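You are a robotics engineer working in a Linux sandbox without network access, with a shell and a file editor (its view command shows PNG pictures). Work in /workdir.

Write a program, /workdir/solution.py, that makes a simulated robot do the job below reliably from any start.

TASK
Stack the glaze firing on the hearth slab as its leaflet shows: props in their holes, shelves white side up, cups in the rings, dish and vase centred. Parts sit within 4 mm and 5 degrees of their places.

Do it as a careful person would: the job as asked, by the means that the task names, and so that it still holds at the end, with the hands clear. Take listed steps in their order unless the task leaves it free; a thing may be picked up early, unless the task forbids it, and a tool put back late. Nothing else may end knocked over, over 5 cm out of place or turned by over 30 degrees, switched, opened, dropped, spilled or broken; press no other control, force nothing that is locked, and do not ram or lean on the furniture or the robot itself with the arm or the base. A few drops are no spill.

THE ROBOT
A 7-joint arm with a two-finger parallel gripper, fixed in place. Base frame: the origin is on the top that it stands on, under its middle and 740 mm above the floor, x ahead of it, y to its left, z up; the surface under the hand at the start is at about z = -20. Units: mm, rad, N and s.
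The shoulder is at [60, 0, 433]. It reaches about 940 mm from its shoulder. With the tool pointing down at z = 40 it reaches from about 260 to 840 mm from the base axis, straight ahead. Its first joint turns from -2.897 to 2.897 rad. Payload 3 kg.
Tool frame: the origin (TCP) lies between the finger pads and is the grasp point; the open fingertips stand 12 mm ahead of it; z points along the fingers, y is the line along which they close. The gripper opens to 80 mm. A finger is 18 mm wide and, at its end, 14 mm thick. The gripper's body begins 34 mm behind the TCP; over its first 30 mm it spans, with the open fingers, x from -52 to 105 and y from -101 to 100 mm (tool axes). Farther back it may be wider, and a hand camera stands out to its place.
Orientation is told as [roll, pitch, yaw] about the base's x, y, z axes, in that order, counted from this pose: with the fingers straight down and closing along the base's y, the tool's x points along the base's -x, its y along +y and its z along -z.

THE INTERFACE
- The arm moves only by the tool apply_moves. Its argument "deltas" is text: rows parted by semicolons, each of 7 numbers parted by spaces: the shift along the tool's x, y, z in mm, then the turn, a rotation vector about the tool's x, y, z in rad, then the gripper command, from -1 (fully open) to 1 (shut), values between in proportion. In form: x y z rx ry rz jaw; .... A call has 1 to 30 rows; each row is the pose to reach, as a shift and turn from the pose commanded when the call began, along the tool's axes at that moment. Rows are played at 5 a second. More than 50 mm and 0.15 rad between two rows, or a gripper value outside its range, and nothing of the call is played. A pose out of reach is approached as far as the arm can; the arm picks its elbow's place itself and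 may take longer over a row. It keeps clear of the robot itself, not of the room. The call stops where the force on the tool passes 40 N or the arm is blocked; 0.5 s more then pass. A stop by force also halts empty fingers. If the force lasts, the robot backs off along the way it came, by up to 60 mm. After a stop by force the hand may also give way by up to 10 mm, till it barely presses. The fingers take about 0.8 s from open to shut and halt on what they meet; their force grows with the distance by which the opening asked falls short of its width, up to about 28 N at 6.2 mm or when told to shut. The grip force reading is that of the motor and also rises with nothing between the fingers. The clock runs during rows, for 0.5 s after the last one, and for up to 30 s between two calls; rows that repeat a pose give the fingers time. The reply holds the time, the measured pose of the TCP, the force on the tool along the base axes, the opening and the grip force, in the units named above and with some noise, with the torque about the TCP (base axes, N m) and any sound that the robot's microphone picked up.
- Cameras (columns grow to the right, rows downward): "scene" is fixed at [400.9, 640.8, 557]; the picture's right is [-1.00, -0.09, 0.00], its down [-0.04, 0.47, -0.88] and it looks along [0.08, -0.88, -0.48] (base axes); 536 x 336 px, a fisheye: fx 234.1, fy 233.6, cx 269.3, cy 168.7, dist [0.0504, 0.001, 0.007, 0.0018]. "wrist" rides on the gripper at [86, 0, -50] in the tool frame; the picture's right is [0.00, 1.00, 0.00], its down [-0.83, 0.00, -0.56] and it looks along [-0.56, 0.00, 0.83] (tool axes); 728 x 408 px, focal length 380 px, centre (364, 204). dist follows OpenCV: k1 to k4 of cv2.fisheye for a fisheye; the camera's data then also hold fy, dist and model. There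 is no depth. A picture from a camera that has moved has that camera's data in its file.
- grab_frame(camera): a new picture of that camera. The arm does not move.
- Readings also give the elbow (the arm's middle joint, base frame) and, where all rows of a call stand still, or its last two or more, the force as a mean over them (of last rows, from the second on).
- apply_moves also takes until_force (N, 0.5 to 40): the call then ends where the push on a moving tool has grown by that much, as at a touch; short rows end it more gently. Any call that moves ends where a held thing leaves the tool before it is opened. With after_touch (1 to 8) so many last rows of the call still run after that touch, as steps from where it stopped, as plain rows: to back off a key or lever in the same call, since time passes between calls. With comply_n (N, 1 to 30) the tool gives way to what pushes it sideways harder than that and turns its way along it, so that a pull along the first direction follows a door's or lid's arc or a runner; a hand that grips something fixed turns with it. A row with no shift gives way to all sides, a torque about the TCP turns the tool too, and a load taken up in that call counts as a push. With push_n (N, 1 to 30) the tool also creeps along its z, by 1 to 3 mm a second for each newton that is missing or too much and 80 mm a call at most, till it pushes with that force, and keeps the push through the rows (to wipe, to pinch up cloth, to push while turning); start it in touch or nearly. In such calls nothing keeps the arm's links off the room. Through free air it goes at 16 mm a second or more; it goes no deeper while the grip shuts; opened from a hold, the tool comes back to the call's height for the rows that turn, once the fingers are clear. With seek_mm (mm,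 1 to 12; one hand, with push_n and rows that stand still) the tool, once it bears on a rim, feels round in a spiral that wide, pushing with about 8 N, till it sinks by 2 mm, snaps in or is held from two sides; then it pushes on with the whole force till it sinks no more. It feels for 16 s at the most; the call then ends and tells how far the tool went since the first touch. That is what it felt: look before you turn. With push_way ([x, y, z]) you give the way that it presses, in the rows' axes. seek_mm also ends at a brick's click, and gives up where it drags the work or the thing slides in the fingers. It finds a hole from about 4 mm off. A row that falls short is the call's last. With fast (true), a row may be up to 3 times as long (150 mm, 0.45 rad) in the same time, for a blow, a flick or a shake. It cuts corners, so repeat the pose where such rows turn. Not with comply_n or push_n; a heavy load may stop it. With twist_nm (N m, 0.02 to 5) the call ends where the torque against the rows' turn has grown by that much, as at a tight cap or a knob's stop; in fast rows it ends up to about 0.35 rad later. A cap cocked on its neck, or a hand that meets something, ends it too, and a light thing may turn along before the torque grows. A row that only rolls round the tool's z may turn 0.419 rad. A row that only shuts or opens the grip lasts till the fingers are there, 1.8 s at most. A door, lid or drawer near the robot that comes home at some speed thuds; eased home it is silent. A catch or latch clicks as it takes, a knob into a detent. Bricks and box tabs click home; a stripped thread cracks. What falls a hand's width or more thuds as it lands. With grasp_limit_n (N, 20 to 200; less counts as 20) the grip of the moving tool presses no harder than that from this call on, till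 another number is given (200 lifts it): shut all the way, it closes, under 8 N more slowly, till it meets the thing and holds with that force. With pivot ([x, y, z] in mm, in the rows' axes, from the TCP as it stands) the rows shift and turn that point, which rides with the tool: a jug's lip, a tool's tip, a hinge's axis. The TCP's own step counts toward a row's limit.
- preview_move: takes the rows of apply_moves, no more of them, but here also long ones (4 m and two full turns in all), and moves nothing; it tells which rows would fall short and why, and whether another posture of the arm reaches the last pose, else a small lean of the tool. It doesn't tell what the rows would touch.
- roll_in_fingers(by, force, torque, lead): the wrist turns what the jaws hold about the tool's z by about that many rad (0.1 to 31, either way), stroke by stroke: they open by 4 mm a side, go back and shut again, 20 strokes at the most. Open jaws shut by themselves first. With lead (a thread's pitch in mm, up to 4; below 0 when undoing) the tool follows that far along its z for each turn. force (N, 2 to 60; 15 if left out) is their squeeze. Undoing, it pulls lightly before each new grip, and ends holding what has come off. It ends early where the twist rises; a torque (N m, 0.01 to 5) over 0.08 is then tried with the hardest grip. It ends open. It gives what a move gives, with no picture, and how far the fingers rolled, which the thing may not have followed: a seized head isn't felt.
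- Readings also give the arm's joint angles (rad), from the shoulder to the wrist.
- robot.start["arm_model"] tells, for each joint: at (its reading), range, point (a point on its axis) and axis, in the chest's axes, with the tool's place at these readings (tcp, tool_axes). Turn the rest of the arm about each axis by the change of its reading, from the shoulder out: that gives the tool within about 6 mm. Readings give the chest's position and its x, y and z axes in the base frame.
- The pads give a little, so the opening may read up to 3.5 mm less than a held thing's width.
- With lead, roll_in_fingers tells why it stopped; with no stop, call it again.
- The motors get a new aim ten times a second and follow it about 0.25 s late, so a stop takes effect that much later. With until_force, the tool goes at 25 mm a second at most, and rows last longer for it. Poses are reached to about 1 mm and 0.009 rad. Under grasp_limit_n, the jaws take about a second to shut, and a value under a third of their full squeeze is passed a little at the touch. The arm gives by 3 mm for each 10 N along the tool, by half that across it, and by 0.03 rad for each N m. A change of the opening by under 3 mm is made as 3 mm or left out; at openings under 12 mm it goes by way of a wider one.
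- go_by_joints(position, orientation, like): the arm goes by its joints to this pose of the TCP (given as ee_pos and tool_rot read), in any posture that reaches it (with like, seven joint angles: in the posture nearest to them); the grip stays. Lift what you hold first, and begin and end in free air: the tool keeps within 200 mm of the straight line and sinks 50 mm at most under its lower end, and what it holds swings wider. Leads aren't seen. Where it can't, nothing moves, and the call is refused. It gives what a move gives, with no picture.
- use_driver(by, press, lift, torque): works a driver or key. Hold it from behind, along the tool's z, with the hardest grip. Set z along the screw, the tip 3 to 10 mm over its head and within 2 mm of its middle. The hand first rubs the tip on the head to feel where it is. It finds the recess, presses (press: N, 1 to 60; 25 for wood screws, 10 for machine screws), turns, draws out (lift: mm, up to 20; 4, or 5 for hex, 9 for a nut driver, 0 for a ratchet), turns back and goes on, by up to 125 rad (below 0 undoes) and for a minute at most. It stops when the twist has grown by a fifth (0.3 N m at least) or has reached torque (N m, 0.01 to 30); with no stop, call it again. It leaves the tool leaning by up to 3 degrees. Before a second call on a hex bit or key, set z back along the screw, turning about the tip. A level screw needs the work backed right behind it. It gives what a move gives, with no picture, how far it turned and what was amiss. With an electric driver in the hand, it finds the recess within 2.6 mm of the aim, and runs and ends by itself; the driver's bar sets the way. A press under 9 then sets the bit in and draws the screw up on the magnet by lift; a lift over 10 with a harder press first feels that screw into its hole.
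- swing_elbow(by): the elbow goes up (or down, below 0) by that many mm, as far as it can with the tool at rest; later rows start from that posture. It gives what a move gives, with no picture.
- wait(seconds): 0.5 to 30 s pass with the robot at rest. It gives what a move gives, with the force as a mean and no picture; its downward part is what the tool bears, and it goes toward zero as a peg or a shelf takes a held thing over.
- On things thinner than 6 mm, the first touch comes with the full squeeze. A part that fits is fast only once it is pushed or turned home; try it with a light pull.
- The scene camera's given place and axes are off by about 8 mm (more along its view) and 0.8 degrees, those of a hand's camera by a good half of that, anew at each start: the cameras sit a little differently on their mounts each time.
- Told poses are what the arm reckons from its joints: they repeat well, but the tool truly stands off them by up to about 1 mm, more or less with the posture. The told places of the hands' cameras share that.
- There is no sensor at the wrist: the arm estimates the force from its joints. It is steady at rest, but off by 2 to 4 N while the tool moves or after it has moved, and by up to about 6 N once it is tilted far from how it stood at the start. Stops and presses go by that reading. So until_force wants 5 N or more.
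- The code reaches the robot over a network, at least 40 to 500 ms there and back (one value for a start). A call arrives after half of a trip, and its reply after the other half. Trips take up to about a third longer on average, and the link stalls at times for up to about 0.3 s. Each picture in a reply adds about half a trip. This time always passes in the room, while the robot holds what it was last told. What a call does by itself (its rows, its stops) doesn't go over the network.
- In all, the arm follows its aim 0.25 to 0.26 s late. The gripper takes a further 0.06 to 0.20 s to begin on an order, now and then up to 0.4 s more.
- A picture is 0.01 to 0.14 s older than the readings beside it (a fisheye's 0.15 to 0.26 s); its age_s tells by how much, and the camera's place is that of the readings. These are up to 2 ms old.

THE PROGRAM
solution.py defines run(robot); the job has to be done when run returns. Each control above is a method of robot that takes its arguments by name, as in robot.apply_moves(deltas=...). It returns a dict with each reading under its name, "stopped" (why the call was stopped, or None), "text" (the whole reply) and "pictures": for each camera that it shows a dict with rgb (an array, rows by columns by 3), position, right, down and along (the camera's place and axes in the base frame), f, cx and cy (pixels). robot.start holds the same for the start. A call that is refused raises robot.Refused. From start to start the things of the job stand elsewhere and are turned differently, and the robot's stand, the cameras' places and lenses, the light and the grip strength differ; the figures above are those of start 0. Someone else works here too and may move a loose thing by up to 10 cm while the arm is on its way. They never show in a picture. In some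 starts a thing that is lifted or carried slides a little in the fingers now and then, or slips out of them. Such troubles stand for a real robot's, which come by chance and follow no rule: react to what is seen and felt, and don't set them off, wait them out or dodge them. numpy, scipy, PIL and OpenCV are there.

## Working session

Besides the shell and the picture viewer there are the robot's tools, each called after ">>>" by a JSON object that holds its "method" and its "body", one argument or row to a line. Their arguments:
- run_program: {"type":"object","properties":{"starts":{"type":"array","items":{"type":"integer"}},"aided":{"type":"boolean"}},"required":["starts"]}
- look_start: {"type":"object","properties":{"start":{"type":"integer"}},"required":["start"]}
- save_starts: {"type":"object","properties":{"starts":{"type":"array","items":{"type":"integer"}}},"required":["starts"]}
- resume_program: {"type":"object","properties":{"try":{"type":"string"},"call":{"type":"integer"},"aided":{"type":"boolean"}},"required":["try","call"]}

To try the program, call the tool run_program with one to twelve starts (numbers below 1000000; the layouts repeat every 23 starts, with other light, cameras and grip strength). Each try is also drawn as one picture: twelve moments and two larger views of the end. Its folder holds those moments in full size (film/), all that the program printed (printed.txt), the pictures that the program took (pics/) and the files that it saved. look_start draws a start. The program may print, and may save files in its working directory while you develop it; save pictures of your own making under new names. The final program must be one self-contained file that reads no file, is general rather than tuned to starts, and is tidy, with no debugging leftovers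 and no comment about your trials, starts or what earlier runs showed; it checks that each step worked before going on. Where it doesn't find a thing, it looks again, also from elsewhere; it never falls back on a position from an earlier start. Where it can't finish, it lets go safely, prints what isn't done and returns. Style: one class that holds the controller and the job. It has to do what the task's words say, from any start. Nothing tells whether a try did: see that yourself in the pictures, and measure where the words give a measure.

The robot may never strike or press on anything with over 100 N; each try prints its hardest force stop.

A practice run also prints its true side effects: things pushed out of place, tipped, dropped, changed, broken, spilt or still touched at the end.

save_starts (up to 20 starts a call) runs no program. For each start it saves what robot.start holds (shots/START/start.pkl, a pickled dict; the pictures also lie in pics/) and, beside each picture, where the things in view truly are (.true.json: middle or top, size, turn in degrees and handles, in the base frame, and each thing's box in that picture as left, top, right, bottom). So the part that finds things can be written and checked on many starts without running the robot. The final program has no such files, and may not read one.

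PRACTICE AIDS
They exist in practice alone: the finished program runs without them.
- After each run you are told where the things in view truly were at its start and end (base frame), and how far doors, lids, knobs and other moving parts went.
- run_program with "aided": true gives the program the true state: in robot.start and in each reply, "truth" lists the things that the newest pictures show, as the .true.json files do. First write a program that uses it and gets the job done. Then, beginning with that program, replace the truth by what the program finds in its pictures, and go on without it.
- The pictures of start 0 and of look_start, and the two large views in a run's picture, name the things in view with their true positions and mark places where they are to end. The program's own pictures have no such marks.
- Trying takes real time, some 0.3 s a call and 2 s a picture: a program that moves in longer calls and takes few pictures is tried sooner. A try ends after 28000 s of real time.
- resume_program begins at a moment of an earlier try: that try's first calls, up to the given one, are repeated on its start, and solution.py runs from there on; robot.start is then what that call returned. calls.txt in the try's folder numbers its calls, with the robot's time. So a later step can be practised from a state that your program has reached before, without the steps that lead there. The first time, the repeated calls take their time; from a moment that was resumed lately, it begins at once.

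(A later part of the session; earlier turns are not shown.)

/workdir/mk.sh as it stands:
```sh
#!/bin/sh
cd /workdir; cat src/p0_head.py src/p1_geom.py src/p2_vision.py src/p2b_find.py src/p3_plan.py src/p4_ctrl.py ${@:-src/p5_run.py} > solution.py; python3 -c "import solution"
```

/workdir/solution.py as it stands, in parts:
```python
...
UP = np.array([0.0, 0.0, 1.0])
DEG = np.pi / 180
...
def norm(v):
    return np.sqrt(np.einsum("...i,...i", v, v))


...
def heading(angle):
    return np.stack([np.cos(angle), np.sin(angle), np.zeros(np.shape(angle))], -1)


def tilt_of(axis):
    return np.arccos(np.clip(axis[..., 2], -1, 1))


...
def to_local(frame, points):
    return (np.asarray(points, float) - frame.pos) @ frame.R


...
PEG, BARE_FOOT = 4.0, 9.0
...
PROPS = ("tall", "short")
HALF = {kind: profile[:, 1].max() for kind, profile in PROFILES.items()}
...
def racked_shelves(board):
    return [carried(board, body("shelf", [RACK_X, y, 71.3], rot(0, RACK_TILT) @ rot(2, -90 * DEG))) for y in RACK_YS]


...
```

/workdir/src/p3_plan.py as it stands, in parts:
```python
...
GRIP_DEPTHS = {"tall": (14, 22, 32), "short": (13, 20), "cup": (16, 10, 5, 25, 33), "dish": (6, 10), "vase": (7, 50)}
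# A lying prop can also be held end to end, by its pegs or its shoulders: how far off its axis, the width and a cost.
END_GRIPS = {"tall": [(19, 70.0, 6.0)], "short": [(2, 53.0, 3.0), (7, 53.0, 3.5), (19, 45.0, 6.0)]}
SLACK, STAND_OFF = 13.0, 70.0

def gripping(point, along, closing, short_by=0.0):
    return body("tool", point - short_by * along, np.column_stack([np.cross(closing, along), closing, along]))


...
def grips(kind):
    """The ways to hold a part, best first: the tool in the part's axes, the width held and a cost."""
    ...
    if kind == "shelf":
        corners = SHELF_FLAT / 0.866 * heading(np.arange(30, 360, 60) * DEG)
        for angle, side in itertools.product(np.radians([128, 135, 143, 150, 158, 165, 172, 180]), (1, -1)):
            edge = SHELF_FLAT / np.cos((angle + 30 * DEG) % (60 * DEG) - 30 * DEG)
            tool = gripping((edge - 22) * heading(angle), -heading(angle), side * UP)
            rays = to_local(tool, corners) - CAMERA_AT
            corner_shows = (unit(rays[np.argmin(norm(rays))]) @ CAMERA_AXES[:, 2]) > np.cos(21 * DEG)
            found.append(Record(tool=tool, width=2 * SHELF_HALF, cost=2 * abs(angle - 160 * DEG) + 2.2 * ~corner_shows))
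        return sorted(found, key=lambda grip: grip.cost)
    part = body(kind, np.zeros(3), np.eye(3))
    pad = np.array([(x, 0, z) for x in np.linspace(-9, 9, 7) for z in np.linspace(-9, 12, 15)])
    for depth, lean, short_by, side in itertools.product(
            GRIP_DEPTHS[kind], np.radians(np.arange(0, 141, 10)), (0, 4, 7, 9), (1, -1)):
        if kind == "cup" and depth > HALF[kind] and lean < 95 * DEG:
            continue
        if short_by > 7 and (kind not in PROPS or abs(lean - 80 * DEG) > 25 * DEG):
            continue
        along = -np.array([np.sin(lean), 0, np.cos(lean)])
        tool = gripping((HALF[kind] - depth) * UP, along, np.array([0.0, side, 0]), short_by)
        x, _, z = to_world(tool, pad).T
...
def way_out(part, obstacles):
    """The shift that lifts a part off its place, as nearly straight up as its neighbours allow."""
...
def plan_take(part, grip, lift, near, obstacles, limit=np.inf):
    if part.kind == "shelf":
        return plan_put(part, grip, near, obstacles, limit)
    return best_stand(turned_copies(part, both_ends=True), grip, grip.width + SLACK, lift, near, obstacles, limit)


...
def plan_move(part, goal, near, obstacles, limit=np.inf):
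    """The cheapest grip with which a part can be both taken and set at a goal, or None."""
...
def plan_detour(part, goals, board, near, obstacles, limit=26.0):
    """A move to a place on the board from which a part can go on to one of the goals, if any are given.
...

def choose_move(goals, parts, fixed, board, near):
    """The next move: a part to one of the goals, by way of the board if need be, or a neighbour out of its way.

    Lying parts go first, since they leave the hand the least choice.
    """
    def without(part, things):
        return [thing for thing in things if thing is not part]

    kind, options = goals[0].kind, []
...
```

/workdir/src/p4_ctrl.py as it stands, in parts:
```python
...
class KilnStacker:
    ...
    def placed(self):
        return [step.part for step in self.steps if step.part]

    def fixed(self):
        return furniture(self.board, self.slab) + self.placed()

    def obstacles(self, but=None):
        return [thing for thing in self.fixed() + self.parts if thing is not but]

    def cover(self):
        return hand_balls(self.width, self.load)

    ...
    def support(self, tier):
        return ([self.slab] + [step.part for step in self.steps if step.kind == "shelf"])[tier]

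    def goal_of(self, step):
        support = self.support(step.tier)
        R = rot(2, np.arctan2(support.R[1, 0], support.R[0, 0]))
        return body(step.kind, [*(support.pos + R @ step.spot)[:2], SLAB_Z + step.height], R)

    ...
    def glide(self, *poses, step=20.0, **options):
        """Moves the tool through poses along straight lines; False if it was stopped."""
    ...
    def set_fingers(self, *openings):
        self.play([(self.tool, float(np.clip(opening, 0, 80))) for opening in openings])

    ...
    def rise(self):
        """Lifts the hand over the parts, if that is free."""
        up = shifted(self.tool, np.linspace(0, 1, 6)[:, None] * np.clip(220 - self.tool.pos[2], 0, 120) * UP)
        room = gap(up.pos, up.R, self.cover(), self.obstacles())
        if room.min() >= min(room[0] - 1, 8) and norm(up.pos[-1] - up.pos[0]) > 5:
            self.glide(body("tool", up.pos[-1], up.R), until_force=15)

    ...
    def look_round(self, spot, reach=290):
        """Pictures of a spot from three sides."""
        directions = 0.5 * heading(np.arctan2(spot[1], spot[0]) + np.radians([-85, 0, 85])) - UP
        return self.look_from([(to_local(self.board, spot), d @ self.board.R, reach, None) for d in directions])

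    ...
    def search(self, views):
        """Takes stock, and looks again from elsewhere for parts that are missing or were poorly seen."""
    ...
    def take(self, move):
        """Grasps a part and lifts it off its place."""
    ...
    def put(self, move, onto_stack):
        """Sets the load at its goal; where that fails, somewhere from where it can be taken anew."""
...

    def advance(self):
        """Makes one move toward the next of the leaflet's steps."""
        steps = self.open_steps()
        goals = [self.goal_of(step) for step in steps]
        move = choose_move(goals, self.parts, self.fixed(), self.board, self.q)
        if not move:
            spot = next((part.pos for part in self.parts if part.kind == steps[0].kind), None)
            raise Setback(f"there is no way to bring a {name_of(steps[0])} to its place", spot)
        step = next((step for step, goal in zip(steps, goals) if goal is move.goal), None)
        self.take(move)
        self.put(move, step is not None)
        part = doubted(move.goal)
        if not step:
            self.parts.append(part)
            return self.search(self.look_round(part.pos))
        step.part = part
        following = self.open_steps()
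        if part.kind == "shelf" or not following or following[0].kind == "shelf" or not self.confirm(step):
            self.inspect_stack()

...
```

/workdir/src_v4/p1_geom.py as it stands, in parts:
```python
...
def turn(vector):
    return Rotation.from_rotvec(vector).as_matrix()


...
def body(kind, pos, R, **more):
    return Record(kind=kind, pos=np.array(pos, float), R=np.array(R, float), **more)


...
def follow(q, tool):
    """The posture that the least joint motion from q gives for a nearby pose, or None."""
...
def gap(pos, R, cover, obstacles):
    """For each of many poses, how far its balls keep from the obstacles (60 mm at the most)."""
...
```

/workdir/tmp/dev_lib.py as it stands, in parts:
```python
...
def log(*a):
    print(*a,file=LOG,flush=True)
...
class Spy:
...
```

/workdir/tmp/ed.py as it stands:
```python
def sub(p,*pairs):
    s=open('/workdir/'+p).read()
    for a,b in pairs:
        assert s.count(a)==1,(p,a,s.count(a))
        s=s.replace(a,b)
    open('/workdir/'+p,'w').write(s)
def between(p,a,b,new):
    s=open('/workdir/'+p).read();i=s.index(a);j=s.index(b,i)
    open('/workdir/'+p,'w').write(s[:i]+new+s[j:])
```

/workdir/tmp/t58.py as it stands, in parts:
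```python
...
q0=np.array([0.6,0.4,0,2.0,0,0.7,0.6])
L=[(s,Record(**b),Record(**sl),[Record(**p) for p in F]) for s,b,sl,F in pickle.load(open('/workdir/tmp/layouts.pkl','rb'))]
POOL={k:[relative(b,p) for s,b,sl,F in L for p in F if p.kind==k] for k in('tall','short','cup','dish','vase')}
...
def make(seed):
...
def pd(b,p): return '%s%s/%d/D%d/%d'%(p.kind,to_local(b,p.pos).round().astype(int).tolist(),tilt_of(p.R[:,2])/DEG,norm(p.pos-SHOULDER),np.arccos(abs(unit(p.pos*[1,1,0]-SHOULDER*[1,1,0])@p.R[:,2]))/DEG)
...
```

>>> {"method": "run_program", "body": {
  "starts": [82,81,93,91],
  "aided": true
}}

```text
start 82: the program ran to its end; ended at 373 s after 219 calls; force stops 0; side effects: none; picture: runs/021_start82/film.png
truly, at the start (base frame, mm): tall kiln prop middle [439.0, 409.0, 31.0], turned 46.0 degrees; tall kiln prop middle [562.0, 495.0, 5.0], turned 44.0 degrees; tall kiln prop middle [295.0, 701.0, -5.0], turned -143.0 degrees; glazed sake cup middle [759.0, 170.0, 12.0], turned -158.0 degrees; glazed sake cup middle [680.0, 398.0, 12.0], turned -103.0 degrees; glazed sake cup middle [629.0, 60.0, 12.0], turned -10.0 degrees; kiln shelf middle [302.0, 493.0, 71.0], turned 141.0 degrees; short kiln prop middle [479.0, 450.0, 5.0], turned 45.0 degrees; short kiln prop middle [414.0, 740.0, -7.0], turned -45.0 degrees; short kiln prop middle [631.0, 512.0, -7.0], turned 132.0 degrees; glazed salt dish middle [814.0, 20.0, 2.0], turned -107.0 degrees; kiln shelf middle [242.0, 432.0, 71.0], turned 141.0 degrees; glazed posy vase middle [767.0, 313.0, 33.0], turned 156.0 degrees; hearth slab middle [534.0, 322.0, 5.0], turned 135.0 degrees; kiln board middle [537.0, 325.0, 1.0], turned 135.0 degrees; leaflet middle [181.0, 280.0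, 113.0], turned 135.0 degrees
truly, at the end (base frame, mm): tall kiln prop middle [439.0, 409.0, 31.0], turned 46.0 degrees; tall kiln prop middle [711.0, 35.0, 6.0], turned -90.0 degrees; tall kiln prop middle [626.0, 159.0, 31.0], turned 129.0 degrees; glazed sake cup middle [759.0, 170.0, 12.0], turned -158.0 degrees; glazed sake cup middle [680.0, 398.0, 12.0], turned -103.0 degrees; glazed sake cup middle [629.0, 60.0, 12.0], turned -10.0 degrees; kiln shelf middle [302.0, 493.0, 71.0], turned 141.0 degrees; short kiln prop middle [352.0, 371.0, 5.0], turned 0.0 degrees; short kiln prop middle [689.0, 222.0, 5.0], turned -180.0 degrees; short kiln prop middle [688.0, 115.0, 5.0], turned 30.0 degrees; glazed salt dish middle [814.0, 20.0, 2.0], turned -107.0 degrees; kiln shelf middle [242.0, 432.0, 71.0], turned 141.0 degrees; glazed posy vase middle [767.0, 313.0, 33.0], turned 156.0 degrees; leaflet middle [490.0, -32.0, 113.0], turned 133.0 degrees; hearth slab middle [534.0, 322.0, 5.0], turned 135.0 degrees; kiln board middle [537.0, 325.0, 1.0], turned 135.0 degrees
tall ('nine', 6) tilt 18 w 25.9 standing off [0.65 0.  ]
tall ('shoulder', 6) tilt 3 w 69.4 lying off [24.91  0.  ]
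short ('nine', 6) tilt 30 w 25.7 lying off [1.45 0.  ]
short ('nine', 6) tilt 21 w 25.7 lying off [0.81 0.01]
short ('shoulder', 6) tilt 3 w 44.3 lying off [2.07 0.  ]
The firing is stacked.
t 373.1 calls 219 cpu 89

start 81: the program ran to its end; ended at 395 s after 214 calls; force stops 0; side effects: none; picture: runs/021_start81/film.png
truly, at the start (base frame, mm): tall kiln prop middle [383.0, 374.0, 5.0], turned 135.0 degrees; tall kiln prop middle [645.0, 439.0, -7.0], turned 134.0 degrees; tall kiln prop middle [446.0, 653.0, -7.0], turned -47.0 degrees; glazed sake cup middle [822.0, -84.0, 0.0], turned -139.0 degrees; glazed sake cup middle [803.0, 152.0, 12.0], turned -96.0 degrees; glazed sake cup middle [895.0, 56.0, 12.0], turned -76.0 degrees; kiln shelf middle [302.0, 422.0, 71.0], turned 141.0 degrees; short kiln prop middle [420.0, 181.0, 19.0], turned -157.0 degrees; short kiln prop middle [551.0, 442.0, 19.0], turned -54.0 degrees; glazed salt dish middle [705.0, -89.0, 7.0], turned -172.0 degrees; kiln shelf middle [242.0, 362.0, 71.0], turned 141.0 degrees; glazed posy vase middle [595.0, 27.0, 33.0], turned 101.0 degrees; leaflet middle [181.0, 209.0, 113.0], turned 135.0 degrees; hearth slab middle [534.0, 251.0, 5.0], turned 135.0 degrees; kiln board middle [537.0, 254.0, 1.0], turned 135.0 degrees; shipping label middle [81.0, 601.0, 55.0], turned 135.0 degrees
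truly, at the end (base frame, mm): tall kiln prop middle [667.0, 15.0, 6.0], turned -60.0 degrees; tall kiln prop middle [765.0, 14.0, 5.0], turned 0.0 degrees; tall kiln prop middle [669.0, 109.0, 5.0], turned -180.0 degrees; glazed sake cup middle [822.0, -84.0, 0.0], turned -139.0 degrees; glazed sake cup middle [803.0, 152.0, 12.0], turned -96.0 degrees; glazed sake cup middle [895.0, 56.0, 12.0], turned -76.0 degrees; kiln shelf middle [302.0, 422.0, 71.0], turned 141.0 degrees; short kiln prop middle [420.0, 181.0, 19.0], turned -157.0 degrees; short kiln prop middle [551.0, 442.0, 19.0], turned -54.0 degrees; short kiln prop middle [350.0, 300.0, 5.0], turned -150.0 degrees; glazed salt dish middle [705.0, -89.0, 7.0], turned -172.0 degrees; kiln shelf middle [242.0, 362.0, 71.0], turned 141.0 degrees; glazed posy vase middle [595.0, 27.0, 33.0], turned 101.0 degrees; hearth slab middle [534.0, 251.0, 5.0], turned 135.0 degrees; kiln board middle [537.0, 254.0, 1.0], turned 135.0 degrees; leaflet middle [181.0, 209.0, 113.0], turned 135.0 degrees
tall ('nine', 6) tilt 20 w 25.9 lying off [0.67 0.  ]
tall ('shoulder', 6) tilt 4 w 69.6 lying off [1.16 0.01]
tall ('shoulder', 13) tilt 41 w 69.6 lying off [25.49  0.01]
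short ('nine', 6) tilt 5 w 25.5 lying off [0.92 0.  ]
The firing is stacked.
t 394.4 calls 214 cpu 119

start 93: the program ran to its end; ended at 260 s after 154 calls; force stops 0; side effects: none; picture: runs/021_start93/film.png
truly, at the start (base frame, mm): tall kiln prop middle [585.0, 456.0, 31.0], turned 10.0 degrees; tall kiln prop middle [524.0, 500.0, 31.0], turned -94.0 degrees; tall kiln prop middle [271.0, 693.0, -7.0], turned 45.0 degrees; glazed sake cup middle [846.0, 73.0, 12.0], turned -66.0 degrees; glazed sake cup middle [764.0, 106.0, 12.0], turned -155.0 degrees; glazed sake cup middle [810.0, -26.0, 0.0], turned 45.0 degrees; kiln shelf middle [302.0, 493.0, 71.0], turned 141.0 degrees; short kiln prop middle [627.0, 413.0, 19.0], turned 148.0 degrees; short kiln prop middle [340.0, 728.0, -5.0], turned 44.0 degrees; short kiln prop middle [454.0, 698.0, -7.0], turned 135.0 degrees; glazed salt dish middle [817.0, 204.0, 7.0], turned -108.0 degrees; kiln shelf middle [242.0, 432.0, 71.0], turned 141.0 degrees; glazed posy vase middle [615.0, 80.0, 33.0], turned 95.0 degrees; leaflet middle [181.0, 280.0, 113.0], turned 135.0 degrees; hearth slab middle [534.0, 322.0, 5.0], turned 135.0 degrees; kiln board middle [537.0, 325.0, 1.0], turned 135.0 degrees
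truly, at the end (base frame, mm): tall kiln prop middle [585.0, 456.0, 31.0], turned 10.0 degrees; tall kiln prop middle [524.0, 500.0, 31.0], turned -94.0 degrees; tall kiln prop middle [663.0, 183.0, 5.0], turned -30.0 degrees; glazed sake cup middle [846.0, 73.0, 12.0], turned -66.0 degrees; glazed sake cup middle [764.0, 106.0, 12.0], turned -155.0 degrees; glazed sake cup middle [810.0, -26.0, 0.0], turned 45.0 degrees; kiln shelf middle [302.0, 493.0, 71.0], turned 141.0 degrees; short kiln prop middle [627.0, 413.0, 19.0], turned 148.0 degrees; short kiln prop middle [351.0, 371.0, 5.0], turned 121.0 degrees; short kiln prop middle [700.0, 22.0, 5.0], turned 30.0 degrees; glazed salt dish middle [817.0, 204.0, 7.0], turned -108.0 degrees; kiln shelf middle [242.0, 432.0, 71.0], turned 141.0 degrees; glazed posy vase middle [615.0, 80.0, 33.0], turned 95.0 degrees; leaflet middle [494.0, -31.0, 113.0], turned 136.0 degrees; badge bowl middle [672.0, -403.0, 131.0], turned 45.0 degrees; hearth slab middle [534.0, 322.0, 5.0], turned 135.0 degrees
truly, parts that move: eyelet press lever turns from 0 (shut) to 75 (open) degrees: -0 at the start, -0 to -0 on the way, -0 at the end
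tall ('nine', 6) tilt 11 w 25.8 lying off [5.81 0.01]
short ('shoulder', 6) tilt 16 w 44.3 lying off [1.18 0.02]
short ('nine', 6) tilt 12 w 25.8 lying off [1.73 0.  ]
The firing is stacked.
t 259.3 calls 154 cpu 65

start 91: the program ran to its end; ended at 249 s after 156 calls; force stops 0; side effects: none; picture: runs/021_start91/film.png
truly, at the start (base frame, mm): tall kiln prop middle [401.0, 252.0, 31.0], turned 29.0 degrees; tall kiln prop middle [277.0, 634.0, -7.0], turned 44.0 degrees; tall kiln prop middle [350.0, 508.0, 26.0], turned 29.0 degrees; glazed sake cup middle [672.0, 377.0, 12.0], turned 136.0 degrees; glazed sake cup middle [781.0, 97.0, 12.0], turned -165.0 degrees; glazed sake cup middle [814.0, 248.0, 12.0], turned -30.0 degrees; kiln shelf middle [337.0, 457.0, 71.0], turned 141.0 degrees; short kiln prop middle [587.0, 537.0, -5.0], turned -46.0 degrees; short kiln prop middle [486.0, 405.0, 19.0], turned 102.0 degrees; short kiln prop middle [372.0, 701.0, -7.0], turned -142.0 degrees; glazed salt dish middle [730.0, 206.0, 7.0], turned 111.0 degrees; kiln shelf middle [277.0, 397.0, 71.0], turned 141.0 degrees; glazed posy vase middle [783.0, -55.0, 33.0], turned -26.0 degrees; hearth slab middle [569.0, 286.0, 5.0], turned 135.0 degrees; leaflet middle [515.0, -91.0, 113.0], turned 136.0 degrees; leaflet middle [217.0, 245.0, 113.0], turned 135.0 degrees
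truly, at the end (base frame, mm): tall kiln prop middle [401.0, 252.0, 31.0], turned 29.0 degrees; tall kiln prop middle [640.0, 82.0, 5.0], turned -30.0 degrees; tall kiln prop middle [350.0, 508.0, 26.0], turned 29.0 degrees; glazed sake cup middle [672.0, 377.0, 12.0], turned 136.0 degrees; glazed sake cup middle [781.0, 97.0, 12.0], turned -165.0 degrees; glazed sake cup middle [814.0, 248.0, 12.0], turned -30.0 degrees; kiln shelf middle [337.0, 457.0, 71.0], turned 141.0 degrees; short kiln prop middle [715.0, 29.0, 5.0], turned -180.0 degrees; short kiln prop middle [486.0, 405.0, 19.0], turned 102.0 degrees; short kiln prop middle [387.0, 334.0, 5.0], turned -60.0 degrees; glazed salt dish middle [730.0, 206.0, 7.0], turned 111.0 degrees; kiln shelf middle [277.0, 397.0, 71.0], turned 141.0 degrees; glazed posy vase middle [783.0, -55.0, 33.0], turned -26.0 degrees; leaflet middle [515.0, -91.0, 113.0], turned 136.0 degrees; bag sealer cord middle [1113.0, -71.0, 124.0]; hearth slab middle [569.0, 286.0, 5.0], turned 135.0 degrees
tall ('nine', 6) tilt 5 w 25.5 lying off [1.36 0.  ]
short ('shoulder', 6) tilt 5 w 44.2 lying off [2.61 0.01]
short ('shoulder', 13) tilt 5 w 43.9 lying off [0.87 0.01]
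The firing is stacked.
t 249.1 calls 156 cpu 77
```

```bash
cd /workdir; pgrep -af t63; cat tmp/syn2.txt; grep -n "END_GRIPS" src/*.py
```

```text
100 [150. 610.] (t4) (c4) 56s
101 [200. 610.] 62s
102 [250. 610.] 41s
103 [200. 560.] (c4) (s9E) 75s
104 [200. 660.] (s4) 63s NO PLAN dish[1, -125, 7]/0/D870/90
105 [150. 610.] 109s
106 [200. 560.] (c5) (s7T) 76s
107 [200. 610.] (t6) 52s
108 [200. 560.] (t5) 99s
109 [200. 560.] 45s
110 [150. 610.] (t4) (c6) 71s
111 [250. 610.] (c6) 43s
112 [150. 610.] 58s
113 [150. 610.] 60s
114 [150. 610.] (c4) 53s
115 [200. 560.] (t4) 99s
116 [200. 560.] (c4) 55s
117 [150. 610.] (c4) 52s
118 [ 50. 610.] (c6) 63s
119 [200. 610.] (t4) 52s
120 [200. 610.] (c5) 49s
121 [200. 560.] (t7) 54s
122 [150. 610.] 52s
123 [200. 560.] (c5) 51s
124 [200. 560.] 51s
125 [150. 610.] 42s
126 [150. 610.] (s11E) 51s
127 [100. 660.] (t12TE) (t10) 63s
src/p3_plan.py:6:END_GRIPS = {"tall": [(19, 70.0, 6.0)], "short": [(2, 53.0, 3.0), (7, 53.0, 3.5), (19, 45.0, 6.0)]}
src/p3_plan.py:45:    for short_by, width, cost in END_GRIPS.get(kind, ()):
```

```bash
cd /workdir; cat > tmp/e63.py <<'EOF'
import sys; sys.path.insert(0,'/workdir/tmp')
from ed import *
between('src/p3_plan.py',"# A lying prop can also be held","SLACK, STAND_OFF","")
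between('src/p3_plan.py',"    for short_by, width, cost in END_GRIPS","    return sorted(found, key=lambda grip: grip.cost)\n\n\ndef turned_copies",
"""    if kind in PROPS:  # end to end, by the shoulders beside its pegs
        found.append(Record(tool=gripping(np.zeros(3), heading(0), UP, 19), width=2 * (HALF[kind] - PEG), cost=6.0))
""")
sub('src/p3_plan.py',
("""def choose_move(goals""","""def boxed_in(part, near, obstacles):
    lift = way_out(part, obstacles)
    return not any(plan_take(part, grip, lift, near, obstacles, 9 - grip.cost) for grip in grips(part.kind))


def choose_move(goals"""))
sub('src/p4_ctrl.py',
("""        support = self.support(step.tier)
        R =""","""        support = self.support(step.tier) or self.slab
        R ="""),
("""    def advance(self):
""","""    def early_move(self):
        \"\"\"Before the stack is begun, a move that brings a part out from where the stack would box it in.\"\"\"
        for part in self.parts if not self.placed() else []:
            before = itertools.takewhile(lambda step: step.kind != part.kind, self.steps)
            stack = [self.goal_of(step) for step in before]
            if part.kind != "shelf" and stack and norm((part.pos - self.slab.pos)[:2]) < 230:
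                if boxed_in(part, self.q, self.fixed() + stack + racked_shelves(self.board)[:1]):
                    move = plan_detour(part, [], self.board, self.q, self.obstacles(part))
                    if move:
                        return move
        return None

    def advance(self):
"""),
("        move = choose_move(goals,","        move = self.early_move() or choose_move(goals,"),
)
EOF
python3 tmp/e63.py; ./mk.sh; cat > tmp/t64.py <<'EOF'
# which parts would be moved early
from t58 import *
S={};exec(open('/workdir/solution.py').read(),S)
def desc(b,pl): return '%s l%.0f w%.0f o%.0f c%.1f(t%.1f p%.1f) tt%.0f >%s%s'%(pd(b,pl.part),tilt_of(-pl.grip.tool.R[:,2])/DEG,pl.grip.width,pl.take.opening,pl.cost,pl.take.cost,pl.put.cost,tilt_of(-pl.take.tool.R[:,2])/DEG,to_local(b,pl.goal.pos).round()[:2],'L' if abs(pl.goal.R[2,2])<.5 else '')
for a in sys.argv[1:]:
    b,sl,F=L[int(a[1:])][1:] if a[0]=='r' else make(int(a))
    k=S['KilnStacker'].__new__(S['KilnStacker']);k.board,k.slab,k.parts,k.q=b,sl,list(F),q0
    k.steps=[Record(kind=kind,tier=tier,spot=spot,height=h,part=None) for kind,tier,spots,h in S['LEAFLET'] for spot in spots]
    t=time.time();o=[]
    for n in range(4):
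        m=k.early_move()
        if not m: break
        o.append(desc(b,m));k.parts=[p for p in k.parts if p is not m.part]+[m.goal]
    print(a,*o,'%.0fs'%(time.time()-t),flush=True)
EOF
export OMP_NUM_THREADS=1; timeout 570 python3 tmp/t64.py 104 16 19 7 $(seq -f r%g 0 22); tail -n +29 tmp/syn2.txt
```

```text
104 dish[1, -125, 7]/0/D870/90 l0 w57 o70 c0.6(t0.4 p0.2) tt0 >[-180.  100.] 6s
16 2s
19 short[165, 26, 6]/90/D692/3 l120 w27 o40 c6.0(t2.6 p0.8) tt30 >[150. 100.]L 5s
7 1s
r0 0s
r1 0s
r2 0s
r3 0s
r4 1s
r5 1s
r6 1s
r7 1s
r8 1s
r9 0s
r10 0s
r11 1s
r12 0s
r13 1s
r14 1s
r15 1s
r16 1s
r17 1s
r18 0s
r19 0s
r20 0s
r21 0s
r22 0s
```

```bash
cd /workdir; nproc; ps aux --sort=-%cpu | head -5 | cut -c1-200; sleep 240; tail -n +28 tmp/syn2.txt
```

```text
2
USER       PID %CPU %MEM    VSZ   RSS TTY      STAT START   TIME COMMAND
root      2340  1.6  0.0      0     0 ?        I    03:14   2:51 [kdamond.0]
root         1  1.3  0.3  67388 13092 ?        S<Ll 02:28   2:59 /process_api --firecracker-init --addr 0.0.0.0:2024 --max-ws-buffer-size 32768 --block-local-connections --log-vsock-port 5002 --contro
127 [100. 660.] (t12TE) (t10) 63s
128 [200. 660.] (d10T) 80s
129 [200. 560.] (c5) 91s
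130 [150. 610.] (t9) 50s
131 [150. 610.] 50s
132 [200. 560.] 38s
```

```bash
cd /workdir; for f in runs/0{16,17,18,19,20,21}_start*/log.txt; do awk -v f=$f '/> take/{tk=$0; n=0} /^ *#/{n++; prev=last; last=$0} /! (take|put) Setback.*slipped/{print f, n, substr(tk,1,75); print "     ", substr(prev,1,90); print "     ", substr(last,1,170)}' $f; done | head -90
```

```text
runs/017_start29/log.txt 8 > take move tall[427.8 623.3  31. ][0. 0. 1.] -> tall[350.1 421.1  52. ][0.
            #67 t123.9 moves3 [428.2 623.4  67. ] w27.0 F [-0.9 -1.2 -2. ]   
            #68 t125.2 moves4 [429.2 624.5 110.9] w0.0 F [ 1.2 -1.3 -1.8] stopped in row 4: the held thing left the tool; the commanded pose is now the measured one  
runs/017_start33/log.txt 12 > take move cup[787.5  53.1  12.5][0. 0. 1.] -> cup[564.3 266.3  37.5][0. 0
            #145 t211.3 joints [775.3  70.6  77.9] w42.8 F [-1.6 -0.9  0.5]  dq0.01 
            #146 t212.7 joints [745.7 152.3 134.7] w0.0 F [-1.5  5.7  2.5] the held thing left the tool; the commanded pose is now the measured one dq0.66 
runs/017_start34/log.txt 9 > take move cup[751.4 379.2  12.5][0. 0. 1.] -> cup[569.9 428.   37.5][0. 0
            #217 t379.2 moves3 [751.8 379.5  33.6] w43.4 F [ 1.  -1.5 -2.6]   
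            #218 t380.8 moves4 [752.3 379.   78.3] w32.6 F [ 0.3 -1.5 -0.9] stopped in row 4: the held thing left the tool; the commanded pose is now the measured one  
runs/017_start34/log.txt 8 > take move shelf[242.1 502.8  71.3][0.7  0.7  0.17] -> shelf[537.4 395.5  
            #272 t470.9 moves4 [233.9 493.5 142.3] w10.0 F [ 1.3 -0.7 -6.2]   
            #273 t472.4 moves4 [226.5 488.3 195.4] w0.0 F [ 0.4 -0.8 -3.4] stopped in row 4: the held thing left the tool; the commanded pose is now the measured one  
runs/018_start28/log.txt 8 > take move short[464.5 567.2   5.3][-0.7   0.72 -0.  ] -> short[420.8 352.
            #301 t468.6 moves3 [459.  573.7  23.1] w25.9 F [-0.7  0.7 -1.3]   
            #302 t470.3 moves4 [458.2 572.4  66.9] w0.0 F [-0.2  1.8 -0.1] stopped in row 4: the held thing left the tool; the commanded pose is now the measured one  
runs/018_start33/log.txt 9 > take move cup[742.8  -3.2  12.5][0. 0. 1.] -> cup[620.5 209.9  37.5][0. 0
            #168 t252.8 moves3 [743.6  -3.9  34.2] w42.8 F [-2.3 -0.8 -1.7]   
            #169 t254.2 moves4 [742.5  -2.2  77.6] w22.2 F [-1.2  0.4 -0.5] stopped in row 4: the held thing left the tool; the commanded pose is now the measured one  
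runs/018_start33/log.txt 9 > take move cup[691.4 149.2  12.5][0. 0. 1.] -> cup[641.2 286.8  37.5][0. 0
            #265 t407.8 moves4 [691.3 149.9  78.3] w43.0 F [-1.5 -2.2  0.6]   
            #266 t409.1 joints [711.9 165.5 128.3] w0.0 F [-1.5 -0.9  0.9] the held thing left the tool; the commanded pose is now the measured one dq0.01 
runs/018_start33/log.txt 8 > take move cup[421.  300.8  12.3][ 0.51 -0.86  0.03] -> cup[421.2 300.3  1
            #703 t1403.4 moves3 [427.1 291.9  23.7] w43.0 F [-1.4 -0.7 -2.3]   
            #704 t1404.8 moves4 [425.8 292.2  67.8] w26.8 F [-0.8 -0.5 -1.7] stopped in row 4: the held thing left the tool; the commanded pose is now the measured one  
runs/018_start39/log.txt 11 > take move cup[801.   30.8  12.5][0. 0. 1.] -> cup[640.9 356.9  37.5][0. 0
            #192 t320.1 moves4 [800.7  29.9  78.3] w42.0 F [-0.6 -0.9 -1.1]   
            #193 t321.6 joints [794.7  60.7  79.7] w0.0 F [-0.9  1.   0.8] the held thing left the tool; the commanded pose is now the measured one dq0.01 
runs/018_start45/log.txt 8 > take move short[588.1 536.7  -5.5][ 0.76  0.65 -0.06] -> short[528.1 244.
            #293 t495.7 moves3 [587.8 532.4   9. ] w25.9 F [-1.9  0.4 -1.8]   
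            #294 t497.6 moves4 [601.7 532.5  50.2] w0.0 F [-3.   0.4 -1.4] stopped in row 4: the held thing left the tool; the commanded pose is now the measured one  
runs/019_start44/log.txt 10 > take move tall[651.  436.1  31. ][0. 0. 1.] -> tall[599.6 309.2  52. ][0.
            #99 t175.0 moves3 [650.6 436.1  67.1] w26.9 F [0.3 0.2 0.5]   
            #100 t176.2 moves4 [651.1 436.4 105.2] w0.0 F [ 0.  -2.6  1.1] stopped in row 4: the held thing left the tool; the commanded pose is now the measured one  
runs/019_start47/log.txt 10 > take move tall[584.7 456.   31. ][0. 0. 1.] -> tall[599.4 308.5  52. ][0.
            #91 t152.9 moves3 [583.6 456.9  66.7] w26.7 F [-1.1 -0.4  1.3]   
            #92 t154.2 moves4 [584.4 456.4 104.9] w0.0 F [ 0.7 -1.4  3.2] stopped in row 4: the held thing left the tool; the commanded pose is now the measured one  
runs/019_start61/log.txt 8 > take move cup[424.7 353.5  12.5][0. 0. 1.] -> cup[493.6 266.1  37.5][0. 0
            #261 t401.3 moves3 [424.4 353.7  33.9] w43.4 F [ 1.   0.  -1.4]   
            #262 t402.6 moves4 [424.  353.4  75.7] w33.2 F [1.  1.9 0. ] stopped in row 4: the held thing left the tool; the commanded pose is now the measured one  
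runs/020_start61/log.txt 8 > take move tall[286.8 620.9  -5.8][-0.66  0.75 -0.05] -> tall[492.8 209.  
            #65 t121.2 moves3 [297.7 609.3   8.8] w26.2 F [0.1 2.  0.8]   
            #66 t122.4 moves4 [289.8 623.7  49.4] w0.0 F [0.5 2.2 0.3] stopped in row 4: the held thing left the tool; the commanded pose is now the measured one  
runs/020_start61/log.txt 8 > take move tall[282.9 628.1  -6.6][-0.57  0.82  0.  ] -> tall[492.8 209.  
            #86 t169.6 moves3 [293.5 612.2  11.5] w25.9 F [ 0.2  2.2 -0.9]   
            #87 t171.0 moves4 [293.8 611.5  54.2] w0.0 F [0.8 2.4 1.1] stopped in row 4: the held thing left the tool; the commanded pose is now the measured one  
runs/020_start79/log.txt 10 > take move tall[515.8 656.9  -6.4][0.7  0.72 0.01] -> tall[670.7 238.3  52
            #91 t154.1 moves3 [502.2 642.6  11.3] w26.0 F [-1.8 -0.8 -2. ]   
            #92 t155.3 moves4 [502.2 643.3  56. ] w0.0 F [-1.7 -0.9 -0.2] stopped in row 4: the held thing left the tool; the commanded pose is now the measured one  
```

```bash
cd /workdir; cat > tmp/dev_drop.py <<'EOF'

class Drop(Dev):
    """Tips the vase over on purpose, then does the job with a stack of only that part."""
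    def calibrate(s):
        views=super().calibrate();s.search(views)
        s.steps=[Record(kind='vase',tier=0,spot=np.zeros(3),height=41.0,part=None)]
        part=next(p for p in s.parts if p.kind=='vase')
        move=plan_move(part,s.goal_of(s.steps[0]),s.q,s.obstacles(part))
        s.take(move);a=float(s.slab.pos[0]*7+s.mount[0]*100)%6.28
        for k in range(12):
            t=body('tool',s.tool.pos-20*UP,turn(0.6*heading(a+k*0.52))@s.tool.R)
            if follow(s.q,t) is not None and gap(t.pos,t.R,s.cover(),s.obstacles())>4: break
        s.glide(t);s.load=None;s.set_fingers(80,80,80);s.rise()
        return s.look_round(s.tool.pos*[1,1,0],320)
def run(robot):
    k=Drop(Spy(robot))
    try: k.run()
    except Exception:
        log(traceback.format_exc());print(traceback.format_exc()[-600:])
    print('t',k.robot.last['t'],'calls',k.robot.calls,'cpu %.0f'%time.process_time())
EOF
./mk.sh tmp/dev_lib.py tmp/dev_drop.py; rm -f log.txt
```

```text
(no output)
```

>>> {"method": "run_program", "body": {
  "starts": [69,73,74,77,83,85],
  "aided": true
}}

```text
start 69: the program ran to its end; ended at 213 s after 112 calls; force stops 0; side effects: none; picture: runs/022_start69/film.png
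truly, at the start (base frame, mm): tall kiln prop middle [678.0, 402.0, -7.0], turned -39.0 degrees; tall kiln prop middle [556.0, 420.0, 31.0], turned 7.0 degrees; tall kiln prop middle [344.0, 621.0, 31.0], turned 10.0 degrees; glazed sake cup middle [521.0, 57.0, 12.0], turned 126.0 degrees; glazed sake cup middle [607.0, 9.0, 12.0], turned -141.0 degrees; glazed sake cup middle [682.0, 168.0, 12.0], turned -147.0 degrees; kiln shelf middle [302.0, 422.0, 71.0], turned 141.0 degrees; short kiln prop middle [607.0, 386.0, 19.0], turned -50.0 degrees; short kiln prop middle [460.0, 619.0, -7.0], turned -47.0 degrees; short kiln prop middle [341.0, 469.0, 19.0], turned -134.0 degrees; glazed salt dish middle [779.0, 206.0, 7.0], turned 41.0 degrees; kiln shelf middle [242.0, 362.0, 71.0], turned 141.0 degrees; glazed posy vase middle [769.0, 10.0, 33.0], turned -84.0 degrees; leaflet middle [485.0, -106.0, 113.0], turned 136.0 degrees; hearth slab middle [534.0, 251.0, 5.0], turned 135.0 degrees; kiln board middle [537.0, 254.0, 1.0], turned 135.0 degrees
truly, at the end (base frame, mm): tall kiln prop middle [678.0, 402.0, -7.0], turned -39.0 degrees; tall kiln prop middle [556.0, 420.0, 31.0], turned 7.0 degrees; tall kiln prop middle [344.0, 621.0, 31.0], turned 10.0 degrees; glazed sake cup middle [521.0, 57.0, 12.0], turned 126.0 degrees; glazed sake cup middle [607.0, 9.0, 12.0], turned -141.0 degrees; glazed sake cup middle [682.0, 168.0, 12.0], turned -147.0 degrees; kiln shelf middle [302.0, 422.0, 71.0], turned 141.0 degrees; short kiln prop middle [607.0, 386.0, 19.0], turned -50.0 degrees; short kiln prop middle [460.0, 619.0, -7.0], turned -47.0 degrees; short kiln prop middle [341.0, 469.0, 19.0], turned -134.0 degrees; glazed salt dish middle [779.0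, 206.0, 7.0], turned 41.0 degrees; kiln shelf middle [242.0, 362.0, 71.0], turned 141.0 degrees; glazed posy vase middle [537.0, 255.0, 58.0], turned 131.0 degrees; hearth slab middle [534.0, 251.0, 5.0], turned 135.0 degrees; kiln board middle [537.0, 254.0, 1.0], turned 135.0 degrees; leaflet middle [485.0, -106.0, 113.0], turned 136.0 degrees
truly, parts that move: eyelet press lever turns from 0 (shut) to 75 (open) degrees: -0 at the start, -0 to -0 on the way, -0 at the end
The firing is stacked.
t 212.8 calls 111 cpu 64

start 73: the program ran to its end; ended at 136 s after 65 calls; force stops 0; side effects: none; picture: runs/022_start73/film.png
truly, at the start (base frame, mm): tall kiln prop middle [586.0, 552.0, -7.0], turned 73.0 degrees; tall kiln prop middle [418.0, 392.0, 31.0], turned -118.0 degrees; tall kiln prop middle [333.0, 541.0, 31.0], turned -169.0 degrees; glazed sake cup middle [718.0, 175.0, 12.0], turned -140.0 degrees; glazed sake cup middle [808.0, 233.0, 12.0], turned -51.0 degrees; glazed sake cup middle [622.0, 114.0, 12.0], turned -47.0 degrees; kiln shelf middle [302.0, 493.0, 71.0], turned 141.0 degrees; short kiln prop middle [669.0, 404.0, 19.0], turned 0.0 degrees; short kiln prop middle [562.0, 479.0, 19.0], turned 72.0 degrees; short kiln prop middle [458.0, 435.0, 19.0], turned 108.0 degrees; glazed salt dish middle [822.0, 47.0, 7.0], turned -78.0 degrees; kiln shelf middle [242.0, 432.0, 71.0], turned 141.0 degrees; glazed posy vase middle [735.0, 275.0, 33.0], turned 53.0 degrees; leaflet middle [504.0, -27.0, 113.0], turned 135.0 degrees; hearth slab middle [534.0, 322.0, 5.0], turned 135.0 degrees; kiln board middle [537.0, 325.0, 1.0], turned 135.0 degrees
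truly, at the end (base frame, mm): tall kiln prop middle [586.0, 552.0, -7.0], turned 73.0 degrees; tall kiln prop middle [418.0, 392.0, 31.0], turned -118.0 degrees; tall kiln prop middle [333.0, 541.0, 31.0], turned -169.0 degrees; glazed sake cup middle [718.0, 175.0, 12.0], turned -140.0 degrees; glazed sake cup middle [808.0, 233.0, 12.0], turned -51.0 degrees; glazed sake cup middle [622.0, 114.0, 12.0], turned -47.0 degrees; kiln shelf middle [302.0, 493.0, 71.0], turned 141.0 degrees; short kiln prop middle [669.0, 404.0, 19.0], turned 0.0 degrees; short kiln prop middle [562.0, 479.0, 19.0], turned 72.0 degrees; short kiln prop middle [458.0, 435.0, 19.0], turned 108.0 degrees; glazed salt dish middle [822.0, 47.0, 7.0], turned -78.0 degrees; kiln shelf middle [242.0, 432.0, 71.0], turned 141.0 degrees; glazed posy vase middle [686.0, 260.0, 33.0], turned 52.0 degrees; hearth slab middle [534.0, 322.0, 5.0], turned 135.0 degrees; kiln board middle [537.0, 325.0, 1.0], turned 135.0 degrees; leaflet middle [504.0, -27.0, 113.0], turned 135.0 degrees
  File "solution.py", line 1918, in run
    try: k.run()
         ~~~~~^^
  File "solution.py", line 1809, in run
    self.stack()
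    ~~~~~~~~~~^^
  File "solution.py", line 1789, in stack
    self.search(self.calibrate())
                ~~~~~~~~~~~~~~^^
  File "solution.py", line 1910, in calibrate
    s.take(move);a=float(s.slab.pos[0]*7+s.mount[0]*100)%6.28
    ~~~~~~^^^^^^
  File "solution.py", line 1882, in g
    try: r=f(s,*a,**k)
           ~^^^^^^^^^^
  File "solution.py", line 1622, in take
    raise Setback(trouble, part.pos)
<run_path>.Setback: the vase is not between the fingers

t 135.4 calls 65 cpu 40

start 74: the program ran to its end; ended at 195 s after 112 calls; force stops 0; side effects: none; picture: runs/022_start74/film.png
truly, at the start (base frame, mm): tall kiln prop middle [407.0, 752.0, -7.0], turned 134.0 degrees; tall kiln prop middle [527.0, 549.0, 31.0], turned 112.0 degrees; tall kiln prop middle [325.0, 449.0, 31.0], turned -119.0 degrees; glazed sake cup middle [583.0, 277.0, 12.0], turned -109.0 degrees; glazed sake cup middle [471.0, 198.0, 12.0], turned -43.0 degrees; glazed sake cup middle [825.0, 255.0, 12.0], turned 149.0 degrees; kiln shelf middle [231.0, 563.0, 71.0], turned 141.0 degrees; short kiln prop middle [466.0, 565.0, 5.0], turned 44.0 degrees; short kiln prop middle [617.0, 524.0, -7.0], turned -48.0 degrees; short kiln prop middle [214.0, 662.0, 19.0], turned 173.0 degrees; glazed salt dish middle [633.0, 97.0, 7.0], turned 130.0 degrees; kiln shelf middle [171.0, 503.0, 71.0], turned 141.0 degrees; glazed posy vase middle [667.0, 182.0, 33.0], turned -48.0 degrees; leaflet middle [424.0, 46.0, 113.0], turned 134.0 degrees; hearth slab middle [463.0, 392.0, 5.0], turned 135.0 degrees; kiln board middle [467.0, 396.0, 1.0], turned 135.0 degrees
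truly, at the end (base frame, mm): tall kiln prop middle [407.0, 752.0, -7.0], turned 134.0 degrees; tall kiln prop middle [527.0, 549.0, 31.0], turned 112.0 degrees; tall kiln prop middle [325.0, 449.0, 31.0], turned -119.0 degrees; glazed sake cup middle [583.0, 277.0, 12.0], turned -109.0 degrees; glazed sake cup middle [471.0, 198.0, 12.0], turned -43.0 degrees; kiln shelf middle [231.0, 563.0, 71.0], turned 141.0 degrees; short kiln prop middle [466.0, 565.0, 5.0], turned 44.0 degrees; short kiln prop middle [617.0, 524.0, -7.0], turned -48.0 degrees; short kiln prop middle [214.0, 662.0, 19.0], turned 173.0 degrees; kiln shelf middle [171.0, 503.0, 71.0], turned 141.0 degrees; glazed posy vase middle [467.0, 396.0, 58.0], turned 91.0 degrees; hearth slab middle [463.0, 392.0, 5.0], turned 135.0 degrees; kiln board middle [467.0, 396.0, 1.0], turned 135.0 degrees; leaflet middle [424.0, 46.0, 113.0], turned 134.0 degrees
The firing is stacked.
t 195.2 calls 112 cpu 50

start 77: the program ran to its end; ended at 190 s after 109 calls; force stops 0; side effects: none; picture: runs/022_start77/film.png
truly, at the start (base frame, mm): tall kiln prop middle [513.0, 647.0, -7.0], turned 136.0 degrees; tall kiln prop middle [510.0, 561.0, 31.0], turned 109.0 degrees; tall kiln prop middle [352.0, 478.0, 31.0], turned -16.0 degrees; glazed sake cup middle [647.0, 163.0, 12.0], turned -114.0 degrees; glazed sake cup middle [776.0, 172.0, 12.0], turned 132.0 degrees; glazed sake cup middle [670.0, 361.0, 12.0], turned 61.0 degrees; kiln shelf middle [231.0, 563.0, 71.0], turned 141.0 degrees; short kiln prop middle [290.0, 585.0, 19.0], turned 127.0 degrees; short kiln prop middle [546.0, 528.0, 19.0], turned 56.0 degrees; glazed salt dish middle [654.0, 454.0,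 2.0], turned 30.0 degrees; kiln shelf middle [171.0, 503.0, 71.0], turned 141.0 degrees; glazed posy vase middle [705.0, 112.0, 33.0], turned -68.0 degrees; leaflet middle [111.0, 351.0, 113.0], turned 135.0 degrees; hearth slab middle [463.0, 392.0, 5.0], turned 135.0 degrees; kiln board middle [467.0, 396.0, 1.0], turned 135.0 degrees; leaflet middle [410.0, 28.0, 113.0], turned 136.0 degrees
truly, at the end (base frame, mm): tall kiln prop middle [513.0, 647.0, -7.0], turned 136.0 degrees; tall kiln prop middle [510.0, 561.0, 31.0], turned 109.0 degrees; tall kiln prop middle [352.0, 478.0, 31.0], turned -16.0 degrees; glazed sake cup middle [776.0, 172.0, 12.0], turned 132.0 degrees; glazed sake cup middle [670.0, 361.0, 12.0], turned 61.0 degrees; kiln shelf middle [231.0, 563.0, 71.0], turned 141.0 degrees; short kiln prop middle [290.0, 585.0, 19.0], turned 127.0 degrees; short kiln prop middle [546.0, 528.0, 19.0], turned 56.0 degrees; glazed salt dish middle [654.0, 454.0, 2.0], turned 30.0 degrees; kiln shelf middle [171.0, 503.0, 71.0], turned 141.0 degrees; glazed posy vase middle [467.0, 396.0, 58.0], turned -32.0 degrees; hearth slab middle [463.0, 392.0, 5.0], turned 135.0 degrees; kiln board middle [467.0, 396.0, 1.0], turned 135.0 degrees; leaflet middle [410.0, 28.0, 113.0], turned 136.0 degrees; leaflet middle [111.0, 351.0, 113.0], turned 135.0 degrees
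truly, parts that move: eyelet press lever turns from 0 (shut) to 75 (open) degrees: -0 at the start, -0 to -0 on the way, -0 at the end
The firing is stacked.
t 190.1 calls 109 cpu 46

start 83: the program ran to its end; ended at 264 s after 144 calls; force stops 0; side effects: none; picture: runs/022_start83/film.png
truly, at the start (base frame, mm): tall kiln prop middle [431.0, 139.0, 31.0], turned -52.0 degrees; tall kiln prop middle [521.0, 552.0, -6.0], turned -47.0 degrees; tall kiln prop middle [481.0, 383.0, 31.0], turned -149.0 degrees; glazed sake cup middle [756.0, 218.0, 12.0], turned -103.0 degrees; glazed sake cup middle [785.0, 72.0, 12.0], turned -145.0 degrees; glazed sake cup middle [622.0, 54.0, 12.0], turned -173.0 degrees; kiln shelf middle [302.0, 422.0, 71.0], turned 141.0 degrees; short kiln prop middle [545.0, 510.0, -7.0], turned 135.0 degrees; short kiln prop middle [600.0, 394.0, 19.0], turned -132.0 degrees; short kiln prop middle [613.0, 469.0, -7.0], turned -45.0 degrees; glazed salt dish middle [674.0, 341.0, 7.0], turned -20.0 degrees; kiln shelf middle [242.0, 362.0, 71.0], turned 141.0 degrees; glazed posy vase middle [759.0, -26.0, 33.0], turned -92.0 degrees; hearth slab middle [534.0, 251.0, 5.0], turned 135.0 degrees; kiln board middle [537.0, 254.0, 1.0], turned 135.0 degrees; leaflet middle [181.0, 209.0, 113.0], turned 135.0 degrees
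truly, at the end (base frame, mm): tall kiln prop middle [431.0, 139.0, 31.0], turned -52.0 degrees; tall kiln prop middle [521.0, 552.0, -6.0], turned -47.0 degrees; tall kiln prop middle [481.0, 383.0, 31.0], turned -149.0 degrees; glazed sake cup middle [756.0, 218.0, 12.0], turned -103.0 degrees; glazed sake cup middle [785.0, 72.0, 12.0], turned -145.0 degrees; glazed sake cup middle [622.0, 54.0, 12.0], turned -173.0 degrees; kiln shelf middle [302.0, 422.0, 71.0], turned 141.0 degrees; short kiln prop middle [545.0, 510.0, -7.0], turned 135.0 degrees; short kiln prop middle [600.0, 394.0, 19.0], turned -132.0 degrees; short kiln prop middle [613.0, 469.0, -7.0], turned -45.0 degrees; glazed salt dish middle [674.0, 341.0, 7.0], turned -20.0 degrees; kiln shelf middle [242.0, 362.0, 71.0], turned 141.0 degrees; glazed posy vase middle [538.0, 255.0, 58.0], turned -77.0 degrees; hearth slab middle [534.0, 251.0, 5.0], turned 135.0 degrees; kiln board middle [537.0, 254.0, 1.0], turned 135.0 degrees; leaflet middle [486.0, -104.0, 113.0], turned 137.0 degrees
The firing is stacked.
t 263.5 calls 144 cpu 91

start 85: the program ran to its end; ended at 229 s after 119 calls; force stops 0; side effects: none; picture: runs/022_start85/film.png
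truly, at the start (base frame, mm): tall kiln prop middle [443.0, 346.0, 31.0], turned -9.0 degrees; tall kiln prop middle [577.0, 651.0, -7.0], turned -45.0 degrees; tall kiln prop middle [465.0, 475.0, 31.0], turned -49.0 degrees; glazed sake cup middle [815.0, 319.0, 12.0], turned 12.0 degrees; glazed sake cup middle [817.0, 122.0, 12.0], turned 105.0 degrees; glazed sake cup middle [801.0, 32.0, 12.0], turned 78.0 degrees; kiln shelf middle [372.0, 493.0, 71.0], turned 141.0 degrees; short kiln prop middle [425.0, 528.0, 19.0], turned 66.0 degrees; short kiln prop middle [513.0, 429.0, 19.0], turned -128.0 degrees; short kiln prop middle [542.0, 472.0, 19.0], turned 109.0 degrees; glazed salt dish middle [692.0, 183.0, 7.0], turned -108.0 degrees; kiln shelf middle [312.0, 433.0, 71.0], turned 141.0 degrees; glazed posy vase middle [697.0, 68.0, 33.0], turned -27.0 degrees; shipping label middle [151.0, 672.0, 55.0], turned 135.0 degrees; label feeder middle [124.0, 645.0, 18.0], turned 135.0 degrees; leaflet middle [252.0, 280.0, 113.0], turned 135.0 degrees
truly, at the end (base frame, mm): tall kiln prop middle [443.0, 346.0, 31.0], turned -9.0 degrees; tall kiln prop middle [577.0, 651.0, -7.0], turned -45.0 degrees; tall kiln prop middle [465.0, 475.0, 31.0], turned -49.0 degrees; glazed sake cup middle [815.0, 319.0, 12.0], turned 12.0 degrees; glazed sake cup middle [817.0, 122.0, 12.0], turned 105.0 degrees; glazed sake cup middle [801.0, 32.0, 12.0], turned 78.0 degrees; kiln shelf middle [372.0, 493.0, 71.0], turned 141.0 degrees; short kiln prop middle [425.0, 528.0, 19.0], turned 66.0 degrees; short kiln prop middle [513.0, 429.0, 19.0], turned -128.0 degrees; short kiln prop middle [542.0, 472.0, 19.0], turned 109.0 degrees; glazed salt dish middle [692.0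, 183.0, 7.0], turned -108.0 degrees; kiln shelf middle [312.0, 433.0, 71.0], turned 141.0 degrees; glazed posy vase middle [608.0, 324.0, 58.0], turned 6.0 degrees; hearth slab middle [605.0, 322.0, 5.0], turned 135.0 degrees; kiln board middle [608.0, 325.0, 1.0], turned 135.0 degrees; leaflet middle [563.0, -31.0, 113.0], turned 135.0 degrees
The firing is stacked.
t 228.0 calls 119 cpu 49
```

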